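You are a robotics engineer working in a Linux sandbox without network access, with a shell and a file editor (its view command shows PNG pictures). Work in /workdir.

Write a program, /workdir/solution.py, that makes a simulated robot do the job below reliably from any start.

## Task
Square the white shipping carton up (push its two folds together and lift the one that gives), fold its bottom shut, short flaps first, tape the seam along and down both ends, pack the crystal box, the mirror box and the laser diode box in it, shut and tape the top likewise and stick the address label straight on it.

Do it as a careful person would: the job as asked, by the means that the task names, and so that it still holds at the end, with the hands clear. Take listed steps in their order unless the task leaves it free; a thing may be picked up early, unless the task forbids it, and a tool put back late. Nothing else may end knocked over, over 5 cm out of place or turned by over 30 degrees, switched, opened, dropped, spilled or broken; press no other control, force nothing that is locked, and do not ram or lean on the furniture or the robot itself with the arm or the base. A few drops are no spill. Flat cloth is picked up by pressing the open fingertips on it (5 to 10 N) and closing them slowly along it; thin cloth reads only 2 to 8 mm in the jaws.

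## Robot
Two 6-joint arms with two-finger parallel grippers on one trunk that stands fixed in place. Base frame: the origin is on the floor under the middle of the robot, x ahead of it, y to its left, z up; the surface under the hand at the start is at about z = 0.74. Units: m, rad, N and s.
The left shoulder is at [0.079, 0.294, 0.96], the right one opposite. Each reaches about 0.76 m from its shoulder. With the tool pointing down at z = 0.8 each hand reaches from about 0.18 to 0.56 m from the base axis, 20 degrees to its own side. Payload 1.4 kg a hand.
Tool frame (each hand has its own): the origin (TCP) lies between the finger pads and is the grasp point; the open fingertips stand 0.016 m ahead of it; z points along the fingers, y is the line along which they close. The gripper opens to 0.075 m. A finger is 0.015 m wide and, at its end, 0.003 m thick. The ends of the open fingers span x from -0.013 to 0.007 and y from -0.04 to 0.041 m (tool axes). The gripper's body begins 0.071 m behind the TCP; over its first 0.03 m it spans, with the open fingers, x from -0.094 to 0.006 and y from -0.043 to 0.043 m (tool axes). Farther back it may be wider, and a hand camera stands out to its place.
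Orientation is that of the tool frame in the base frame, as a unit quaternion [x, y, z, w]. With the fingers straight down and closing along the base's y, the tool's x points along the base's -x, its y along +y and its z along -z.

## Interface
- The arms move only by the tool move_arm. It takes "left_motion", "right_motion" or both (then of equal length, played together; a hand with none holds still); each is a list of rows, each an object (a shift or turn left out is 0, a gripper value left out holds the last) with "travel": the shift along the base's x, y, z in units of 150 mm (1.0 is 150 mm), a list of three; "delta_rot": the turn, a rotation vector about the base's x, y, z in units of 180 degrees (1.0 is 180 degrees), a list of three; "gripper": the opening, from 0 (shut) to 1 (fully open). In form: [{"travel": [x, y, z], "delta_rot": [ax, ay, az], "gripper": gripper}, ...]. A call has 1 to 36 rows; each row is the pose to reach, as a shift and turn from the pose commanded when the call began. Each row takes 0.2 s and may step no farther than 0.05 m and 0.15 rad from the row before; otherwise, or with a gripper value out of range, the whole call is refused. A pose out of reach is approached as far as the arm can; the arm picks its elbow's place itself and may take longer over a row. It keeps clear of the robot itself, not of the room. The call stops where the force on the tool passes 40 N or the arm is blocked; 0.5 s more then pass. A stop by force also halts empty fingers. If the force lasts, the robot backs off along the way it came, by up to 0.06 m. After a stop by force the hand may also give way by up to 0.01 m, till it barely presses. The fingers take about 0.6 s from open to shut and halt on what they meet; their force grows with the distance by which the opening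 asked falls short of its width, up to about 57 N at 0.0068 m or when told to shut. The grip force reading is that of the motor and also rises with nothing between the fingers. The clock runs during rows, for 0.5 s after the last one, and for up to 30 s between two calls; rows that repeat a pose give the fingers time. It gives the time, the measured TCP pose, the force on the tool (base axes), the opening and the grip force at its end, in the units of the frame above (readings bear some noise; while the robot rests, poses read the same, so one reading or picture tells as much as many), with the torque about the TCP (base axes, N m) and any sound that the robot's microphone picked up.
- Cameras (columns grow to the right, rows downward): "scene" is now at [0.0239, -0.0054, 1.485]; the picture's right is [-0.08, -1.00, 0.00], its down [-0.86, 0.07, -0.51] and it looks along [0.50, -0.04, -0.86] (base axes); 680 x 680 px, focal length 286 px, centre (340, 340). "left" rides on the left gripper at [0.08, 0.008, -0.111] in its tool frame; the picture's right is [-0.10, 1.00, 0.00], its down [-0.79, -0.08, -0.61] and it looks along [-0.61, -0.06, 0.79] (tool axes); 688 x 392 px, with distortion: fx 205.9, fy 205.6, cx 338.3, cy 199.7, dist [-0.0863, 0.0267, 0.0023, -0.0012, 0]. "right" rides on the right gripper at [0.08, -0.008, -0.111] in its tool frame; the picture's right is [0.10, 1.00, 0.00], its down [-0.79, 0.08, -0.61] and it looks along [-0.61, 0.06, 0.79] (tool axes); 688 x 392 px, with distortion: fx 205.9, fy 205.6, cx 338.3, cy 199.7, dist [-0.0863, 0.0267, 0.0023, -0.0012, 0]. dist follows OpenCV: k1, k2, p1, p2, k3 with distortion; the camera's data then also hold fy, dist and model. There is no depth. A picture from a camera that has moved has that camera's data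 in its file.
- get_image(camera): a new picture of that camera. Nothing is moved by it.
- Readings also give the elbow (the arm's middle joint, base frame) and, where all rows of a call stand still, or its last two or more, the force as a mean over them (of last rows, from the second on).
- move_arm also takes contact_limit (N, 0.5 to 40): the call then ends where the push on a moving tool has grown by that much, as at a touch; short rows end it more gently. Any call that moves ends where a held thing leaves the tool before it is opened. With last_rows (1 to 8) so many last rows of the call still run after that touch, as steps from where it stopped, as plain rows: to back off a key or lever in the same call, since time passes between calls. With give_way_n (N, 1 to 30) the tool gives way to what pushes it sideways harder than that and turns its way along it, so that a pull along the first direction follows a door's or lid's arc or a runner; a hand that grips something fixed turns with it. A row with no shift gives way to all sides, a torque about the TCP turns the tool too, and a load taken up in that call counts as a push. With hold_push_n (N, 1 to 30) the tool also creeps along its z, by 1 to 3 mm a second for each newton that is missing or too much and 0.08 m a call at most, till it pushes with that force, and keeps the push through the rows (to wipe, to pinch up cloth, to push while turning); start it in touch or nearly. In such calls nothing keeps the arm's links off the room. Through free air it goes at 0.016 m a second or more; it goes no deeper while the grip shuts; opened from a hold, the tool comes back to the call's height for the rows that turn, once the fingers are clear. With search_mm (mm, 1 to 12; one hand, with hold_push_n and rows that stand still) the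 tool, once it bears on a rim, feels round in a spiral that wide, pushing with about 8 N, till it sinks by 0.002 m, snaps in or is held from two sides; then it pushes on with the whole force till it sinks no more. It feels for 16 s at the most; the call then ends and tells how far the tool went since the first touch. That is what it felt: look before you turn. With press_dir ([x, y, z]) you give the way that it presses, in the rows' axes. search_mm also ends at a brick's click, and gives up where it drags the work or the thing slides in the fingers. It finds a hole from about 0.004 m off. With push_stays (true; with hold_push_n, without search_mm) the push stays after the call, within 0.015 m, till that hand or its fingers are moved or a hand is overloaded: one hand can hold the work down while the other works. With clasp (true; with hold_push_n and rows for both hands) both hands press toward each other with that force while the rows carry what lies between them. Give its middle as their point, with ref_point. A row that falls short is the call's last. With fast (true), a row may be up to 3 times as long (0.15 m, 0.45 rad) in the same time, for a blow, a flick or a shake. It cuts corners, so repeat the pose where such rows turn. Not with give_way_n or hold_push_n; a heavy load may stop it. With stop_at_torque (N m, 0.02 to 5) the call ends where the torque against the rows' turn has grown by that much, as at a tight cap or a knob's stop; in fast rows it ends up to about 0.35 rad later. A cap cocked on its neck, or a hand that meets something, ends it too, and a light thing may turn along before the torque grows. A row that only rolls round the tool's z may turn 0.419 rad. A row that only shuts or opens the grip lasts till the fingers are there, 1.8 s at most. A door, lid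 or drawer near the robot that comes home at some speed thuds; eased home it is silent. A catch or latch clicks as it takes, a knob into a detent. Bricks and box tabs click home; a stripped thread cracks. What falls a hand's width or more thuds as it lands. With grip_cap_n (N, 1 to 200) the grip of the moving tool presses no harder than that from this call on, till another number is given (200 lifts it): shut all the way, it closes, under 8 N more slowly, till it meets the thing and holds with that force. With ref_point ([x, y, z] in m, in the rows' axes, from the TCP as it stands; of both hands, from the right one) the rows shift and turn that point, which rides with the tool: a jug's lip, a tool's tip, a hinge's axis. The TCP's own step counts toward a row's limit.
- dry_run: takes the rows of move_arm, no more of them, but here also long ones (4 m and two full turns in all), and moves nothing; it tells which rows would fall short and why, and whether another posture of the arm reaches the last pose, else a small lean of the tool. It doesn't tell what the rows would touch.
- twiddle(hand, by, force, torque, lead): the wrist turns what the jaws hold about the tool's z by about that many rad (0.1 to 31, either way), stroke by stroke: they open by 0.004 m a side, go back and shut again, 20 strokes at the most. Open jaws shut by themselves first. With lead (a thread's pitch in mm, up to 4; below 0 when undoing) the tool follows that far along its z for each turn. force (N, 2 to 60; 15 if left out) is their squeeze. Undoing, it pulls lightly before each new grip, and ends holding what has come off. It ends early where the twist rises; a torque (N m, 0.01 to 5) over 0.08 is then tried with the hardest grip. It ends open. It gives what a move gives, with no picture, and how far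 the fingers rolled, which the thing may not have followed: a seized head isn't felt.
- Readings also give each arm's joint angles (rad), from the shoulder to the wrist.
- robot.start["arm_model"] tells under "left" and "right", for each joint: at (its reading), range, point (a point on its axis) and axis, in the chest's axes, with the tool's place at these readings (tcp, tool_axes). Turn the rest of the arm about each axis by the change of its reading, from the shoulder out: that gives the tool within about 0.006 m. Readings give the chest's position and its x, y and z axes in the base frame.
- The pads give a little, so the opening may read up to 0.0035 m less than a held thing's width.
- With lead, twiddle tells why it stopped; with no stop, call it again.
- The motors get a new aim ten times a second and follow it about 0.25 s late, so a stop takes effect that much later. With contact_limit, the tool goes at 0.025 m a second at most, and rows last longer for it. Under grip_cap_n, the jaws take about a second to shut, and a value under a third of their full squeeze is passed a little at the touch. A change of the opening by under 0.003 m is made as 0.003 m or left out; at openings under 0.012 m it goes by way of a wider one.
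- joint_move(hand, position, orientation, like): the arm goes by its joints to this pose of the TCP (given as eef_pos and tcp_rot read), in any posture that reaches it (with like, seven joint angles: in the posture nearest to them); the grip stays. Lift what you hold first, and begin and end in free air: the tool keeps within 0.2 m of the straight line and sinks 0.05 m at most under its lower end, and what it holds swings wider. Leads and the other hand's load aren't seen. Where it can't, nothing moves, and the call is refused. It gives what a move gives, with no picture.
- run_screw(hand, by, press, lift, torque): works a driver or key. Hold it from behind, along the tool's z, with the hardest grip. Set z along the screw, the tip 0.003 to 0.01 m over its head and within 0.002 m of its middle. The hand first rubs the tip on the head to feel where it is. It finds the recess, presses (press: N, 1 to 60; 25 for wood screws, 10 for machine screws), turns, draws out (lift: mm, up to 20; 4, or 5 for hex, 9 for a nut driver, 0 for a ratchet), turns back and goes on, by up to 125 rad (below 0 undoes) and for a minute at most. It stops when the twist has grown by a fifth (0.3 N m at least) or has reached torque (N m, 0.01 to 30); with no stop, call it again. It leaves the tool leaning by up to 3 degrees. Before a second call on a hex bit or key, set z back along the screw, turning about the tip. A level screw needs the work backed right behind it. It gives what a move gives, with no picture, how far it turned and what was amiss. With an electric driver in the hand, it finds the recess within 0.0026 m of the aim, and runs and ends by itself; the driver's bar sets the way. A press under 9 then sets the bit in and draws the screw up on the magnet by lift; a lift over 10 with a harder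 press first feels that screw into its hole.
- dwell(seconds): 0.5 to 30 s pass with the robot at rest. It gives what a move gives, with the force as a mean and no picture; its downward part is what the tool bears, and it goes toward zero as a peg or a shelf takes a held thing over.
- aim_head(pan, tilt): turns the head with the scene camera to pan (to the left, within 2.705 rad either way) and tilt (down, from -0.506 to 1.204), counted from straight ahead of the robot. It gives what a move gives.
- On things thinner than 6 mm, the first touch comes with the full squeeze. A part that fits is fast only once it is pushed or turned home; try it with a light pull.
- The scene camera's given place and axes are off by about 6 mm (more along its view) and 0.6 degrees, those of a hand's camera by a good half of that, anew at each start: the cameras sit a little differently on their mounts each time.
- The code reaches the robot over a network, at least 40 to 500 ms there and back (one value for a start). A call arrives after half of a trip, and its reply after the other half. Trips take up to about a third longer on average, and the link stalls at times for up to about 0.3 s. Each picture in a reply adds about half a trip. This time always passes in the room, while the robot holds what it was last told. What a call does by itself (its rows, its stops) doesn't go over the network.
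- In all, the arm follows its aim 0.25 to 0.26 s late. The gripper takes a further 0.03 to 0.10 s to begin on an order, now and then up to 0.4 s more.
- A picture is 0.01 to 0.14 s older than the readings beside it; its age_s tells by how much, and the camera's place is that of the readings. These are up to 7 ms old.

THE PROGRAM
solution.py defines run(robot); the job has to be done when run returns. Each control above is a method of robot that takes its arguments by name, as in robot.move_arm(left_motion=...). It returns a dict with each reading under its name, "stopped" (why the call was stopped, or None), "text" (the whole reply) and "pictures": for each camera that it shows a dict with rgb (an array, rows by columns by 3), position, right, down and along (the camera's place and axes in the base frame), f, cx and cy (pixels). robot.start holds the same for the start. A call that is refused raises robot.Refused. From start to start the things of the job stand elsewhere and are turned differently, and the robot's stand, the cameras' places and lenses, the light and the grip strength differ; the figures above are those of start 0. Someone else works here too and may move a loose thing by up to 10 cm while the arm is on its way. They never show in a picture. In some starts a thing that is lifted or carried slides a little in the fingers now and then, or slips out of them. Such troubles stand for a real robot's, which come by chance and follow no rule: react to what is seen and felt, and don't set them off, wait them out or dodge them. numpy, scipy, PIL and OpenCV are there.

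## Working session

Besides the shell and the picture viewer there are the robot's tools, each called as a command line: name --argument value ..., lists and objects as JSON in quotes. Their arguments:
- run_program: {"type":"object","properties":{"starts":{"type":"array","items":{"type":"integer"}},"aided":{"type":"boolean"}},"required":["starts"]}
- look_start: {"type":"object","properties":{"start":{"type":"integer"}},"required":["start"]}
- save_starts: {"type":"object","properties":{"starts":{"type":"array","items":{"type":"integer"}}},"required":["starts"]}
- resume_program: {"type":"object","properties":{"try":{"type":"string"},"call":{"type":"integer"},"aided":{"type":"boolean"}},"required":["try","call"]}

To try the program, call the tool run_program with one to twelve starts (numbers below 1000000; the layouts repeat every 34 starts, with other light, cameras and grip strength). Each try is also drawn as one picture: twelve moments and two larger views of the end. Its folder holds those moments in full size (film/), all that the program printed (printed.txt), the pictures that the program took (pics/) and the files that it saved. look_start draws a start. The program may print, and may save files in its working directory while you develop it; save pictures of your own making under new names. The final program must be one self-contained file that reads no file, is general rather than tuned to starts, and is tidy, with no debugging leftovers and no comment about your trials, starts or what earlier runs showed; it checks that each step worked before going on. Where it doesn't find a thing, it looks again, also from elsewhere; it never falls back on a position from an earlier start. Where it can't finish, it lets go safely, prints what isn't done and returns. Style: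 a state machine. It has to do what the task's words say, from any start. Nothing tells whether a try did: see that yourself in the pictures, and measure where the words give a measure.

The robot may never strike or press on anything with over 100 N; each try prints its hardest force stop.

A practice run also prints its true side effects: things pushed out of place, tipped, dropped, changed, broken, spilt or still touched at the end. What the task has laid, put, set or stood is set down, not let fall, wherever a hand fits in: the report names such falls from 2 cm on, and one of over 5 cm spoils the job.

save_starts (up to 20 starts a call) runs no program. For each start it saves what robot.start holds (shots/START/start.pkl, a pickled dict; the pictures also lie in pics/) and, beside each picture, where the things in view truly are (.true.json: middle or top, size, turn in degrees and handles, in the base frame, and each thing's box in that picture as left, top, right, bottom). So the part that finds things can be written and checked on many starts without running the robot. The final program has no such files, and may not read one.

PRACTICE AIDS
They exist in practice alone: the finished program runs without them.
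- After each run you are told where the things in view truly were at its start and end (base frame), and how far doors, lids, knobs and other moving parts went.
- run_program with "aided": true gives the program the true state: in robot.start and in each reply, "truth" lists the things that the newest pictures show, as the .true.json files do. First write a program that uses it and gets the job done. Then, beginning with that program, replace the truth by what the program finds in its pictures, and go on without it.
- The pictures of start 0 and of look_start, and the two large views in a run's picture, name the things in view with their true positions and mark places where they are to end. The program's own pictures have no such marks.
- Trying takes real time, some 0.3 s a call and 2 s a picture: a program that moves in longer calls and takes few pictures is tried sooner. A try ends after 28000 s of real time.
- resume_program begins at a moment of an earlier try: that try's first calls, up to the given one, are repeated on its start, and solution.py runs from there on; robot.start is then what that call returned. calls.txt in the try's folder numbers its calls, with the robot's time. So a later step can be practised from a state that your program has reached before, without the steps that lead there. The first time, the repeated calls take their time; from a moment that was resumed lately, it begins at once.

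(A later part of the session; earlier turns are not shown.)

run_program --starts '[260,261,262,263,264,265]' --aided false

```text
start 260: the program ran to its end; ended at 1356 s after 672 calls; force stops 0; side effects: none; picture: runs/196_start260/film.png
truly, at the start (base frame, m): white shipping carton middle [0.464, -0.148, 0.742], turned -104.0 degrees; crystal box middle [0.335, 0.057, 0.757], turned 5.0 degrees; white shipping carton inside top [0.421, -0.138, 0.818], turned -104.0 degrees; mirror box middle [0.465, 0.055, 0.757], turned 162.0 degrees; laser diode box middle [0.395, 0.178, 0.755], turned -122.0 degrees; address label middle [0.544, 0.237, 0.815], turned -89.0 degrees; white shipping carton back bottom flap middle [0.342, -0.272, 0.751], turned to 0.0 degrees (shut 90.0, open 0.0); white shipping carton front bottom flap middle [0.378, -0.127, 0.742], turned to 0.0 degrees (shut 90.0, open 0.0); white shipping carton left bottom flap middle [0.391, -0.094, 0.748], turned to 0.0 degrees (shut 90.0, open 0.0); white shipping carton back wall middle [0.428, -0.294, 0.751], turned to 178.0 degrees (shut 90.0, open 0.0); white shipping carton left wall middle [0.473, -0.114, 0.748], turned to 2.0 degrees (shut 90.0, open 0.0); white shipping carton back top flap middle [0.514, -0.315, 0.751], turned to 0.0 degrees (shut 90.0, open 0.0); white shipping carton front top flap middle [0.551, -0.17, 0.742], turned to 0.0 degrees (shut 90.0, open 0.0); white shipping carton left top flap middle [0.555, -0.135, 0.748], turned to 0.0 degrees (shut 90.0, open 0.0); label feeder middle [0.57, 0.238, 0.777], turned -89.0 degrees; red tape gun middle [0.564, -0.457, 0.769], turned 18.0 degrees
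truly, at the end (base frame, m): white shipping carton middle [0.518, -0.147, 0.792], turned -97.0 degrees; address label middle [0.469, -0.148, 0.845], turned 175.0 degrees; white shipping carton right wall middle [0.428, -0.249, 0.792], turned to 89.6 degrees (shut 90.0, open 0.0); white shipping carton right top flap middle [0.433, -0.212, 0.839], turned to 89.8 degrees (shut 90.0, open 0.0); label feeder middle [0.57, 0.238, 0.777], turned -89.0 degrees; white shipping carton back top flap middle [0.403, -0.134, 0.843], turned to 90.1 degrees (shut 90.0, open 0.0); red tape gun middle [0.558, -0.459, 0.769], turned 16.0 degrees; white shipping carton back wall middle [0.365, -0.13, 0.792], turned to 90.4 degrees (shut 90.0, open 0.0)
truly, parts that move: white shipping carton back bottom flap turns from 90 (shut) to 0 (open) degrees: 0 at the start, -20.8 to 90.3 on the way, 90 at the end; white shipping carton front bottom flap turns from 90 (shut) to 0 (open) degrees: 0 at the start, -1.5 to 90.3 on the way, 90 at the end; white shipping carton left bottom flap turns from 90 (shut) to 0 (open) degrees: 0 at the start, -0.3 to 96.8 on the way, 89.7 at the end; white shipping carton back wall turns from 90 (shut) to 0 (open) degrees: 178 at the start, 45 to 178 on the way, 90.4 at the end; white shipping carton left wall turns from 90 (shut) to 0 (open) degrees: 2 at the start, 2 to 135 on the way, 89.6 at the end; white shipping carton back top flap turns from 90 (shut) to 0 (open) degrees: 0 at the start, -20.7 to 90.3 on the way, 90.1 at the end; white shipping carton front top flap turns from 90 (shut) to 0 (open) degrees: 0 at the start, -10.7 to 90.3 on the way, 90.1 at the end; white shipping carton left top flap turns from 90 (shut) to 0 (open) degrees: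 0 at the start, 0 to 100.2 on the way, 89.8 at the end
The job is done.

start 261: the program ran to its end; ended at 1402 s after 687 calls; force stops 0; side effects: none; picture: runs/196_start261/film.png
truly, at the start (base frame, m): white shipping carton middle [0.395, -0.004, 0.742], turned -113.0 degrees; crystal box middle [0.351, 0.317, 0.757], turned 160.0 degrees; white shipping carton inside top [0.354, 0.013, 0.818], turned -113.0 degrees; mirror box middle [0.438, 0.241, 0.757], turned -12.0 degrees; laser diode box middle [0.276, 0.195, 0.755], turned -55.0 degrees; address label middle [0.53, 0.256, 0.815], turned -91.0 degrees; white shipping carton front bottom flap middle [0.313, 0.03, 0.742], turned to 0.0 degrees (shut 90.0, open 0.0); white shipping carton left bottom flap middle [0.33, 0.061, 0.748], turned to 0.0 degrees (shut 90.0, open 0.0); white shipping carton back bottom flap middle [0.255, -0.108, 0.751], turned to 0.0 degrees (shut 90.0, open 0.0); white shipping carton left wall middle [0.408, 0.028, 0.748], turned to 2.0 degrees (shut 90.0, open 0.0); white shipping carton back wall middle [0.337, -0.142, 0.751], turned to 178.0 degrees (shut 90.0, open 0.0); white shipping carton left top flap middle [0.487, -0.005, 0.748], turned to 0.0 degrees (shut 90.0, open 0.0); white shipping carton front top flap middle [0.477, -0.039, 0.742], turned to 0.0 degrees (shut 90.0, open 0.0); white shipping carton back top flap middle [0.419, -0.177, 0.751], turned to 0.0 degrees (shut 90.0, open 0.0); label feeder middle [0.556, 0.256, 0.777], turned -91.0 degrees; leaflet middle [0.676, -0.064, 0.873], turned -87.0 degrees
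truly, at the end (base frame, m): white shipping carton middle [0.519, -0.145, 0.792], turned -96.0 degrees; address label middle [0.473, -0.143, 0.845], turned 176.0 degrees; red tape gun middle [0.454, -0.421, 0.769], turned 20.0 degrees; white shipping carton right wall middle [0.43, -0.247, 0.792], turned to 89.5 degrees (shut 90.0, open 0.0); white shipping carton right top flap middle [0.434, -0.21, 0.839], turned to 89.8 degrees (shut 90.0, open 0.0); label feeder middle [0.556, 0.256, 0.777], turned -91.0 degrees; white shipping carton back top flap middle [0.404, -0.132, 0.843], turned to 90.1 degrees (shut 90.0, open 0.0); white shipping carton back wall middle [0.366, -0.128, 0.792], turned to 90.5 degrees (shut 90.0, open 0.0)
truly, parts that move: white shipping carton front bottom flap turns from 90 (shut) to 0 (open) degrees: 0 at the start, -8.6 to 90.3 on the way, 90 at the end; white shipping carton left bottom flap turns from 90 (shut) to 0 (open) degrees: 0 at the start, -1 to 93.9 on the way, 89.7 at the end; white shipping carton back bottom flap turns from 90 (shut) to 0 (open) degrees: 0 at the start, -22 to 90.3 on the way, 90 at the end; white shipping carton left wall turns from 90 (shut) to 0 (open) degrees: 2 at the start, 2 to 135 on the way, 89.6 at the end; white shipping carton back wall turns from 90 (shut) to 0 (open) degrees: 178 at the start, 45 to 178 on the way, 90.5 at the end; white shipping carton left top flap turns from 90 (shut) to 0 (open) degrees: 0 at the start, 0 to 98.1 on the way, 89.8 at the end; white shipping carton front top flap turns from 90 (shut) to 0 (open) degrees: 0 at the start, -10 to 90.3 on the way, 90.2 at the end; white shipping carton back top flap turns from 90 (shut) to 0 (open) degrees: 0 at the start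, -21.8 to 90.3 on the way, 90.1 at the end
tape: the arm was stopped (stopped in row 4 (right hand): the held thing left the tool; the commanded pose is now the measured one)
The job is done.

start 262: the program ran to its end; ended at 1467 s after 687 calls; force stops 0; side effects: none; picture: runs/196_start262/film.png
truly, at the start (base frame, m): white shipping carton middle [0.319, 0.002, 0.742], turned -69.0 degrees; crystal box middle [0.339, 0.307, 0.757], turned 72.0 degrees; white shipping carton inside top [0.277, -0.013, 0.818], turned -69.0 degrees; mirror box middle [0.391, 0.2, 0.757], turned -175.0 degrees; laser diode box middle [0.228, 0.179, 0.755], turned 152.0 degrees; address label middle [0.49, 0.161, 0.815], turned -76.0 degrees; white shipping carton left bottom flap middle [0.227, 0.005, 0.748], turned to 0.0 degrees (shut 90.0, open 0.0); white shipping carton left wall middle [0.307, 0.035, 0.748], turned to 2.0 degrees (shut 90.0, open 0.0); white shipping carton front bottom flap middle [0.236, -0.029, 0.742], turned to 0.0 degrees (shut 90.0, open 0.0); white shipping carton left top flap middle [0.386, 0.065, 0.748], turned to 0.0 degrees (shut 90.0, open 0.0); white shipping carton back bottom flap middle [0.289, -0.169, 0.751], turned to 0.0 degrees (shut 90.0, open 0.0); white shipping carton back wall middle [0.372, -0.138, 0.751], turned to 178.0 degrees (shut 90.0, open 0.0); white shipping carton front top flap middle [0.402, 0.034, 0.742], turned to 0.0 degrees (shut 90.0, open 0.0); white shipping carton back top flap middle [0.455, -0.107, 0.751], turned to 0.0 degrees (shut 90.0, open 0.0); label feeder middle [0.516, 0.167, 0.777], turned -76.0 degrees
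truly, at the end (base frame, m): white shipping carton middle [0.51, -0.144, 0.792], turned -95.0 degrees; address label middle [0.452, -0.139, 0.845], turned 174.0 degrees; red tape gun middle [0.36, -0.472, 0.769], turned 31.0 degrees; white shipping carton right wall middle [0.423, -0.247, 0.792], turned to 90.7 degrees (shut 90.0, open 0.0); label feeder middle [0.516, 0.167, 0.777], turned -76.0 degrees; white shipping carton right top flap middle [0.427, -0.209, 0.839], turned to 89.8 degrees (shut 90.0, open 0.0); white shipping carton back top flap middle [0.395, -0.131, 0.843], turned to 90.1 degrees (shut 90.0, open 0.0); white shipping carton back wall middle [0.357, -0.127, 0.792], turned to 89.3 degrees (shut 90.0, open 0.0); white shipping carton left wall middle [0.444, -0.024, 0.792], turned to 90.7 degrees (shut 90.0, open 0.0); white shipping carton left top flap middle [0.44, -0.062, 0.839], turned to 89.8 degrees (shut 90.0, open 0.0)
truly, parts that move: white shipping carton left bottom flap turns from 90 (shut) to 0 (open) degrees: 0 at the start, -0.8 to 93.2 on the way, 89.7 at the end; white shipping carton left wall turns from 90 (shut) to 0 (open) degrees: 2 at the start, 2 to 135 on the way, 90.7 at the end; white shipping carton front bottom flap turns from 90 (shut) to 0 (open) degrees: 0 at the start, -9.5 to 90.3 on the way, 90 at the end; white shipping carton left top flap turns from 90 (shut) to 0 (open) degrees: 0 at the start, 0 to 97.1 on the way, 89.8 at the end; white shipping carton back bottom flap turns from 90 (shut) to 0 (open) degrees: 0 at the start, -22.1 to 90.3 on the way, 90 at the end; white shipping carton back wall turns from 90 (shut) to 0 (open) degrees: 178 at the start, 45 to 178 on the way, 89.3 at the end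; white shipping carton front top flap turns from 90 (shut) to 0 (open) degrees: 0 at the start, -10.8 to 90.3 on the way, 90.1 at the end; white shipping carton back top flap turns from 90 (shut) to 0 (open) degrees: 0 at the start, -21.7 to 90.3 on the way, 90.1 at the end
square_up: the fold did not give
The job is done.

start 263: the program ran to its end; ended at 1416 s after 728 calls; force stops 0; side effects: none; picture: runs/196_start263/film.png
truly, at the start (base frame, m): crystal box middle [0.397, 0.147, 0.757], turned -160.0 degrees; white shipping carton inside top [0.485, -0.056, 0.818], turned -103.0 degrees; mirror box middle [0.549, 0.171, 0.757], turned -31.0 degrees; laser diode box middle [0.5, 0.272, 0.755], turned 18.0 degrees; address label middle [0.686, 0.099, 0.815], turned -83.0 degrees; white shipping carton back bottom flap middle [0.407, -0.191, 0.751], turned to 0.0 degrees (shut 90.0, open 0.0); white shipping carton front bottom flap middle [0.442, -0.046, 0.742], turned to 0.0 degrees (shut 90.0, open 0.0); white shipping carton left bottom flap middle [0.453, -0.012, 0.748], turned to 0.0 degrees (shut 90.0, open 0.0); white shipping carton back wall middle [0.494, -0.212, 0.751], turned to 178.0 degrees (shut 90.0, open 0.0); white shipping carton left wall middle [0.536, -0.032, 0.748], turned to 2.0 degrees (shut 90.0, open 0.0); white shipping carton back top flap middle [0.58, -0.232, 0.751], turned to 0.0 degrees (shut 90.0, open 0.0); white shipping carton front top flap middle [0.615, -0.086, 0.742], turned to 0.0 degrees (shut 90.0, open 0.0); white shipping carton left top flap middle [0.619, -0.051, 0.748], turned to 0.0 degrees (shut 90.0, open 0.0)
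truly, at the end (base frame, m): white shipping carton middle [0.515, -0.147, 0.792], turned -96.0 degrees; address label middle [0.461, -0.149, 0.845], turned 174.0 degrees; white shipping carton right wall middle [0.426, -0.25, 0.792], turned to 89.0 degrees (shut 90.0, open 0.0); white shipping carton right top flap middle [0.43, -0.212, 0.839], turned to 89.8 degrees (shut 90.0, open 0.0); white shipping carton back top flap middle [0.4, -0.136, 0.843], turned to 90.1 degrees (shut 90.0, open 0.0); white shipping carton back wall middle [0.362, -0.131, 0.792], turned to 91.0 degrees (shut 90.0, open 0.0); white shipping carton left wall middle [0.451, -0.028, 0.792], turned to 89.0 degrees (shut 90.0, open 0.0)
truly, parts that move: white shipping carton back bottom flap turns from 90 (shut) to 0 (open) degrees: 0 at the start, -21.5 to 90.3 on the way, 90 at the end; white shipping carton front bottom flap turns from 90 (shut) to 0 (open) degrees: 0 at the start, -8.4 to 90.3 on the way, 90 at the end; white shipping carton left bottom flap turns from 90 (shut) to 0 (open) degrees: 0 at the start, 0 to 96.3 on the way, 89.7 at the end; white shipping carton back wall turns from 90 (shut) to 0 (open) degrees: 178 at the start, 45 to 178 on the way, 91 at the end; white shipping carton left wall turns from 90 (shut) to 0 (open) degrees: 2 at the start, 2 to 135 on the way, 89 at the end; white shipping carton back top flap turns from 90 (shut) to 0 (open) degrees: 0 at the start, -20.8 to 90.3 on the way, 90.1 at the end; white shipping carton front top flap turns from 90 (shut) to 0 (open) degrees: 0 at the start, -9.7 to 90.3 on the way, 90.1 at the end; white shipping carton left top flap turns from 90 (shut) to 0 (open) degrees: 0 at the start, -0.4 to 99.4 on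 the way, 89.8 at the end
square_up: something is in the way beside the fold
The job is done.

start 264: the program ran to its end; ended at 1388 s after 694 calls; force stops 0; side effects: none; picture: runs/196_start264/film.png
truly, at the start (base frame, m): white shipping carton middle [0.427, -0.15, 0.742], turned -80.0 degrees; crystal box middle [0.475, 0.247, 0.757], turned 133.0 degrees; white shipping carton inside top [0.383, -0.157, 0.818], turned -80.0 degrees; mirror box middle [0.308, 0.156, 0.757], turned -72.0 degrees; laser diode box middle [0.328, 0.061, 0.755], turned -135.0 degrees; address label middle [0.582, 0.09, 0.815], turned -111.0 degrees; white shipping carton left bottom flap middle [0.337, -0.13, 0.748], turned to 0.0 degrees (shut 90.0, open 0.0); white shipping carton front bottom flap middle [0.339, -0.165, 0.742], turned to 0.0 degrees (shut 90.0, open 0.0); white shipping carton left wall middle [0.421, -0.115, 0.748], turned to 2.0 degrees (shut 90.0, open 0.0); white shipping carton back bottom flap middle [0.365, -0.313, 0.751], turned to 0.0 degrees (shut 90.0, open 0.0); white shipping carton back wall middle [0.453, -0.297, 0.751], turned to 178.0 degrees (shut 90.0, open 0.0); label feeder middle [0.606, 0.081, 0.777], turned -111.0 degrees; white shipping carton left top flap middle [0.505, -0.1, 0.748], turned to 0.0 degrees (shut 90.0, open 0.0); white shipping carton front top flap middle [0.514, -0.134, 0.742], turned to 0.0 degrees (shut 90.0, open 0.0); white shipping carton back top flap middle [0.54, -0.282, 0.751], turned to 0.0 degrees (shut 90.0, open 0.0)
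truly, at the end (base frame, m): white shipping carton middle [0.515, -0.144, 0.792], turned -94.0 degrees; address label middle [0.467, -0.14, 0.845], turned 177.0 degrees; white shipping carton right wall middle [0.43, -0.251, 0.792], turned to 89.1 degrees (shut 90.0, open 0.0); white shipping carton right top flap middle [0.432, -0.212, 0.839], turned to 89.8 degrees (shut 90.0, open 0.0); red tape gun middle [0.504, -0.505, 0.769], turned -15.0 degrees; white shipping carton back top flap middle [0.4, -0.137, 0.843], turned to 90.2 degrees (shut 90.0, open 0.0); white shipping carton back wall middle [0.361, -0.134, 0.792], turned to 90.9 degrees (shut 90.0, open 0.0); white shipping carton left wall middle [0.446, -0.027, 0.792], turned to 89.1 degrees (shut 90.0, open 0.0)
truly, parts that move: white shipping carton left bottom flap turns from 90 (shut) to 0 (open) degrees: 0 at the start, -0.5 to 100.1 on the way, 89.7 at the end; white shipping carton front bottom flap turns from 90 (shut) to 0 (open) degrees: 0 at the start, -0.9 to 90.3 on the way, 90 at the end; white shipping carton left wall turns from 90 (shut) to 0 (open) degrees: 2 at the start, 2 to 135 on the way, 89.1 at the end; white shipping carton back bottom flap turns from 90 (shut) to 0 (open) degrees: 0 at the start, -22.3 to 90.3 on the way, 90 at the end; white shipping carton back wall turns from 90 (shut) to 0 (open) degrees: 178 at the start, 45 to 178 on the way, 90.9 at the end; white shipping carton left top flap turns from 90 (shut) to 0 (open) degrees: 0 at the start, -1.2 to 99.1 on the way, 89.8 at the end; white shipping carton front top flap turns from 90 (shut) to 0 (open) degrees: 0 at the start, -10.5 to 90.3 on the way, 90.2 at the end; white shipping carton back top flap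 turns from 90 (shut) to 0 (open) degrees: 0 at the start, -20 to 90.3 on the way, 90.2 at the end
tip_over: the carton has slipped from between the hands
tape: the arm was stopped (stopped in row 28 (right hand): the held thing left the tool; the commanded pose is now the measured one)
tape: the arm was stopped (stopped in row 4 (right hand): the held thing left the tool; the commanded pose is now the measured one)
The job is done.

start 265: the program ran to its end; ended at 1468 s after 693 calls; force stops 0; side effects: none; picture: runs/196_start265/film.png
truly, at the start (base frame, m): crystal box middle [0.447, 0.303, 0.757], turned -175.0 degrees; white shipping carton inside top [0.437, -0.063, 0.818], turned -121.0 degrees; mirror box middle [0.318, 0.203, 0.757], turned 174.0 degrees; laser diode box middle [0.404, 0.111, 0.755], turned 3.0 degrees; address label middle [0.588, 0.117, 0.815], turned -94.0 degrees; white shipping carton back bottom flap middle [0.323, -0.169, 0.751], turned to 0.0 degrees (shut 90.0, open 0.0); white shipping carton front bottom flap middle [0.399, -0.04, 0.742], turned to 0.0 degrees (shut 90.0, open 0.0); white shipping carton left bottom flap middle [0.42, -0.012, 0.748], turned to 0.0 degrees (shut 90.0, open 0.0); white shipping carton back wall middle [0.399, -0.214, 0.751], turned to 178.0 degrees (shut 90.0, open 0.0); white shipping carton left wall middle [0.493, -0.055, 0.748], turned to 2.0 degrees (shut 90.0, open 0.0); label feeder middle [0.614, 0.115, 0.777], turned -94.0 degrees; white shipping carton back top flap middle [0.476, -0.259, 0.751], turned to 0.0 degrees (shut 90.0, open 0.0); white shipping carton front top flap middle [0.552, -0.13, 0.742], turned to 0.0 degrees (shut 90.0, open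 0.0); white shipping carton left top flap middle [0.566, -0.098, 0.748], turned to 0.0 degrees (shut 90.0, open 0.0)
truly, at the end (base frame, m): white shipping carton middle [0.512, -0.144, 0.792], turned -93.0 degrees; address label middle [0.462, -0.143, 0.845], turned 177.0 degrees; white shipping carton right wall middle [0.428, -0.25, 0.792], turned to 90.6 degrees (shut 90.0, open 0.0); white shipping carton right top flap middle [0.431, -0.212, 0.839], turned to 89.8 degrees (shut 90.0, open 0.0); red tape gun middle [0.512, -0.449, 0.769], turned 25.0 degrees; white shipping carton back top flap middle [0.397, -0.135, 0.843], turned to 90.1 degrees (shut 90.0, open 0.0); white shipping carton back wall middle [0.358, -0.133, 0.792], turned to 89.4 degrees (shut 90.0, open 0.0)
truly, parts that move: white shipping carton back bottom flap turns from 90 (shut) to 0 (open) degrees: 0 at the start, -21 to 90.3 on the way, 90 at the end; white shipping carton front bottom flap turns from 90 (shut) to 0 (open) degrees: 0 at the start, -1.4 to 90.3 on the way, 90 at the end; white shipping carton left bottom flap turns from 90 (shut) to 0 (open) degrees: 0 at the start, -0.4 to 97.7 on the way, 89.7 at the end; white shipping carton back wall turns from 90 (shut) to 0 (open) degrees: 178 at the start, 45 to 178 on the way, 89.4 at the end; white shipping carton left wall turns from 90 (shut) to 0 (open) degrees: 2 at the start, 2 to 135 on the way, 90.6 at the end; white shipping carton back top flap turns from 90 (shut) to 0 (open) degrees: 0 at the start, -21 to 90.3 on the way, 90.1 at the end; white shipping carton front top flap turns from 90 (shut) to 0 (open) degrees: 0 at the start, -9 to 90.3 on the way, 90.1 at the end; white shipping carton left top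 flap turns from 90 (shut) to 0 (open) degrees: 0 at the start, -0.2 to 97.2 on the way, 89.8 at the end
square_up: the fold did not give
The job is done.
```

```bash
cd /workdir; cmp solution.py dev/final_6.py && python3 dev/proof.py 196_
```

```text
(no output)
```

View /tmp/t.png

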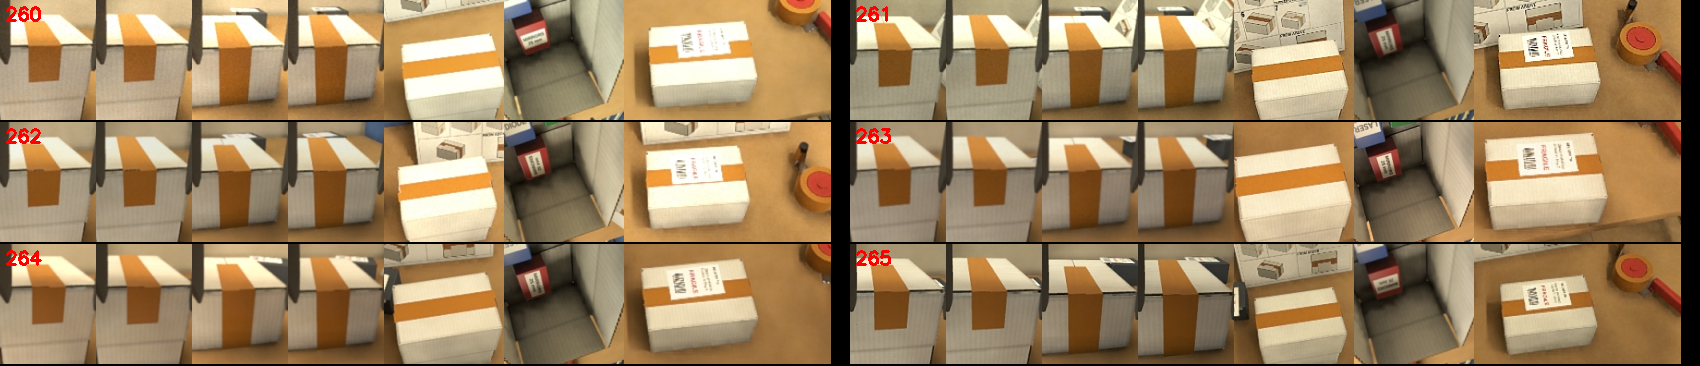

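```bash
cd /workdir; cmp solution.py dev/final_6.py && echo "same as tried"; python3 -m py_compile solution.py && echo compiles; python3 dev/unused.py; awk 'length>120' solution.py | wc -l; grep -n "^import\|^from" solution.py; echo '--- leftovers:'; grep -n -i "open(\|pickle\|truth\|log(\|imwrite\|trial\|debug\|TODO\|start [0-9]\|layout" solution.py; echo '--- comments:'; grep -n "#" solution.py | cut -c1-130; echo '--- printed:'; for d in runs/195_* runs/196_*; do echo "$d: $(tail -1 $d/printed.txt) | slips $(grep -c 'held thing' $d/printed.txt) | force $(grep -c 'passed its limit' $d/printed.txt)"; done
```

```text
same as tried
compiles
unused run
undefined set()
0
6:import re
7:from itertools import product
9:import cv2
10:import numpy as np
11:from scipy.optimize import least_squares
12:from scipy.spatial.transform import Rotation
--- leftovers:
445:        pale = np.log(b / r / (wb / wr)) / np.log(wr / wb)
446:        tint = np.log(g / r) - (1 - np.clip(pale, -1, 1)) * np.log(wg / wr)
847:    shades = np.log(cv2.GaussianBlur(view.rgb, (0, 0), 1.2) + 8)
--- comments:
78:# ---------------------------------------------------------------- the arms' geometry
358:# ---------------------------------------------------------------- seeing
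580:# ---------------------------------------------------------------- the things
889:# ---------------------------------------------------------------- handling
1009:# ---------------------------------------------------------------- the job
1026:# The heights and forces of one pat on the label.
1028:# For each box: where along it the fingers take it; (x, y, pitch, slant) of the fingertips halfway in and on the floor.
1141:    # ------------------------------------------------------------ getting ready
1426:    # ------------------------------------------------------------ setting the carton up
1688:    # ------------------------------------------------------------ taping
1850:    # ------------------------------------------------------------ packing
1896:    # ------------------------------------------------------------ finishing
1974:    # ------------------------------------------------------------ the machine
--- printed:
runs/195_start254: The job is done. | slips 0 | force 3
runs/195_start255: The job is done. | slips 0 | force 0
runs/195_start256: The job is done. | slips 2 | force 1
runs/195_start257: The job is done. | slips 0 | force 0
runs/195_start258: The job is done. | slips 2 | force 0
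runs/195_start259: The job is done. | slips 0 | force 0
runs/196_start260: The job is done. | slips 0 | force 0
runs/196_start261: The job is done. | slips 1 | force 0
runs/196_start262: The job is done. | slips 0 | force 0
runs/196_start263: The job is done. | slips 0 | force 0
runs/196_start264: The job is done. | slips 2 | force 0
runs/196_start265: The job is done. | slips 0 | force 0
```

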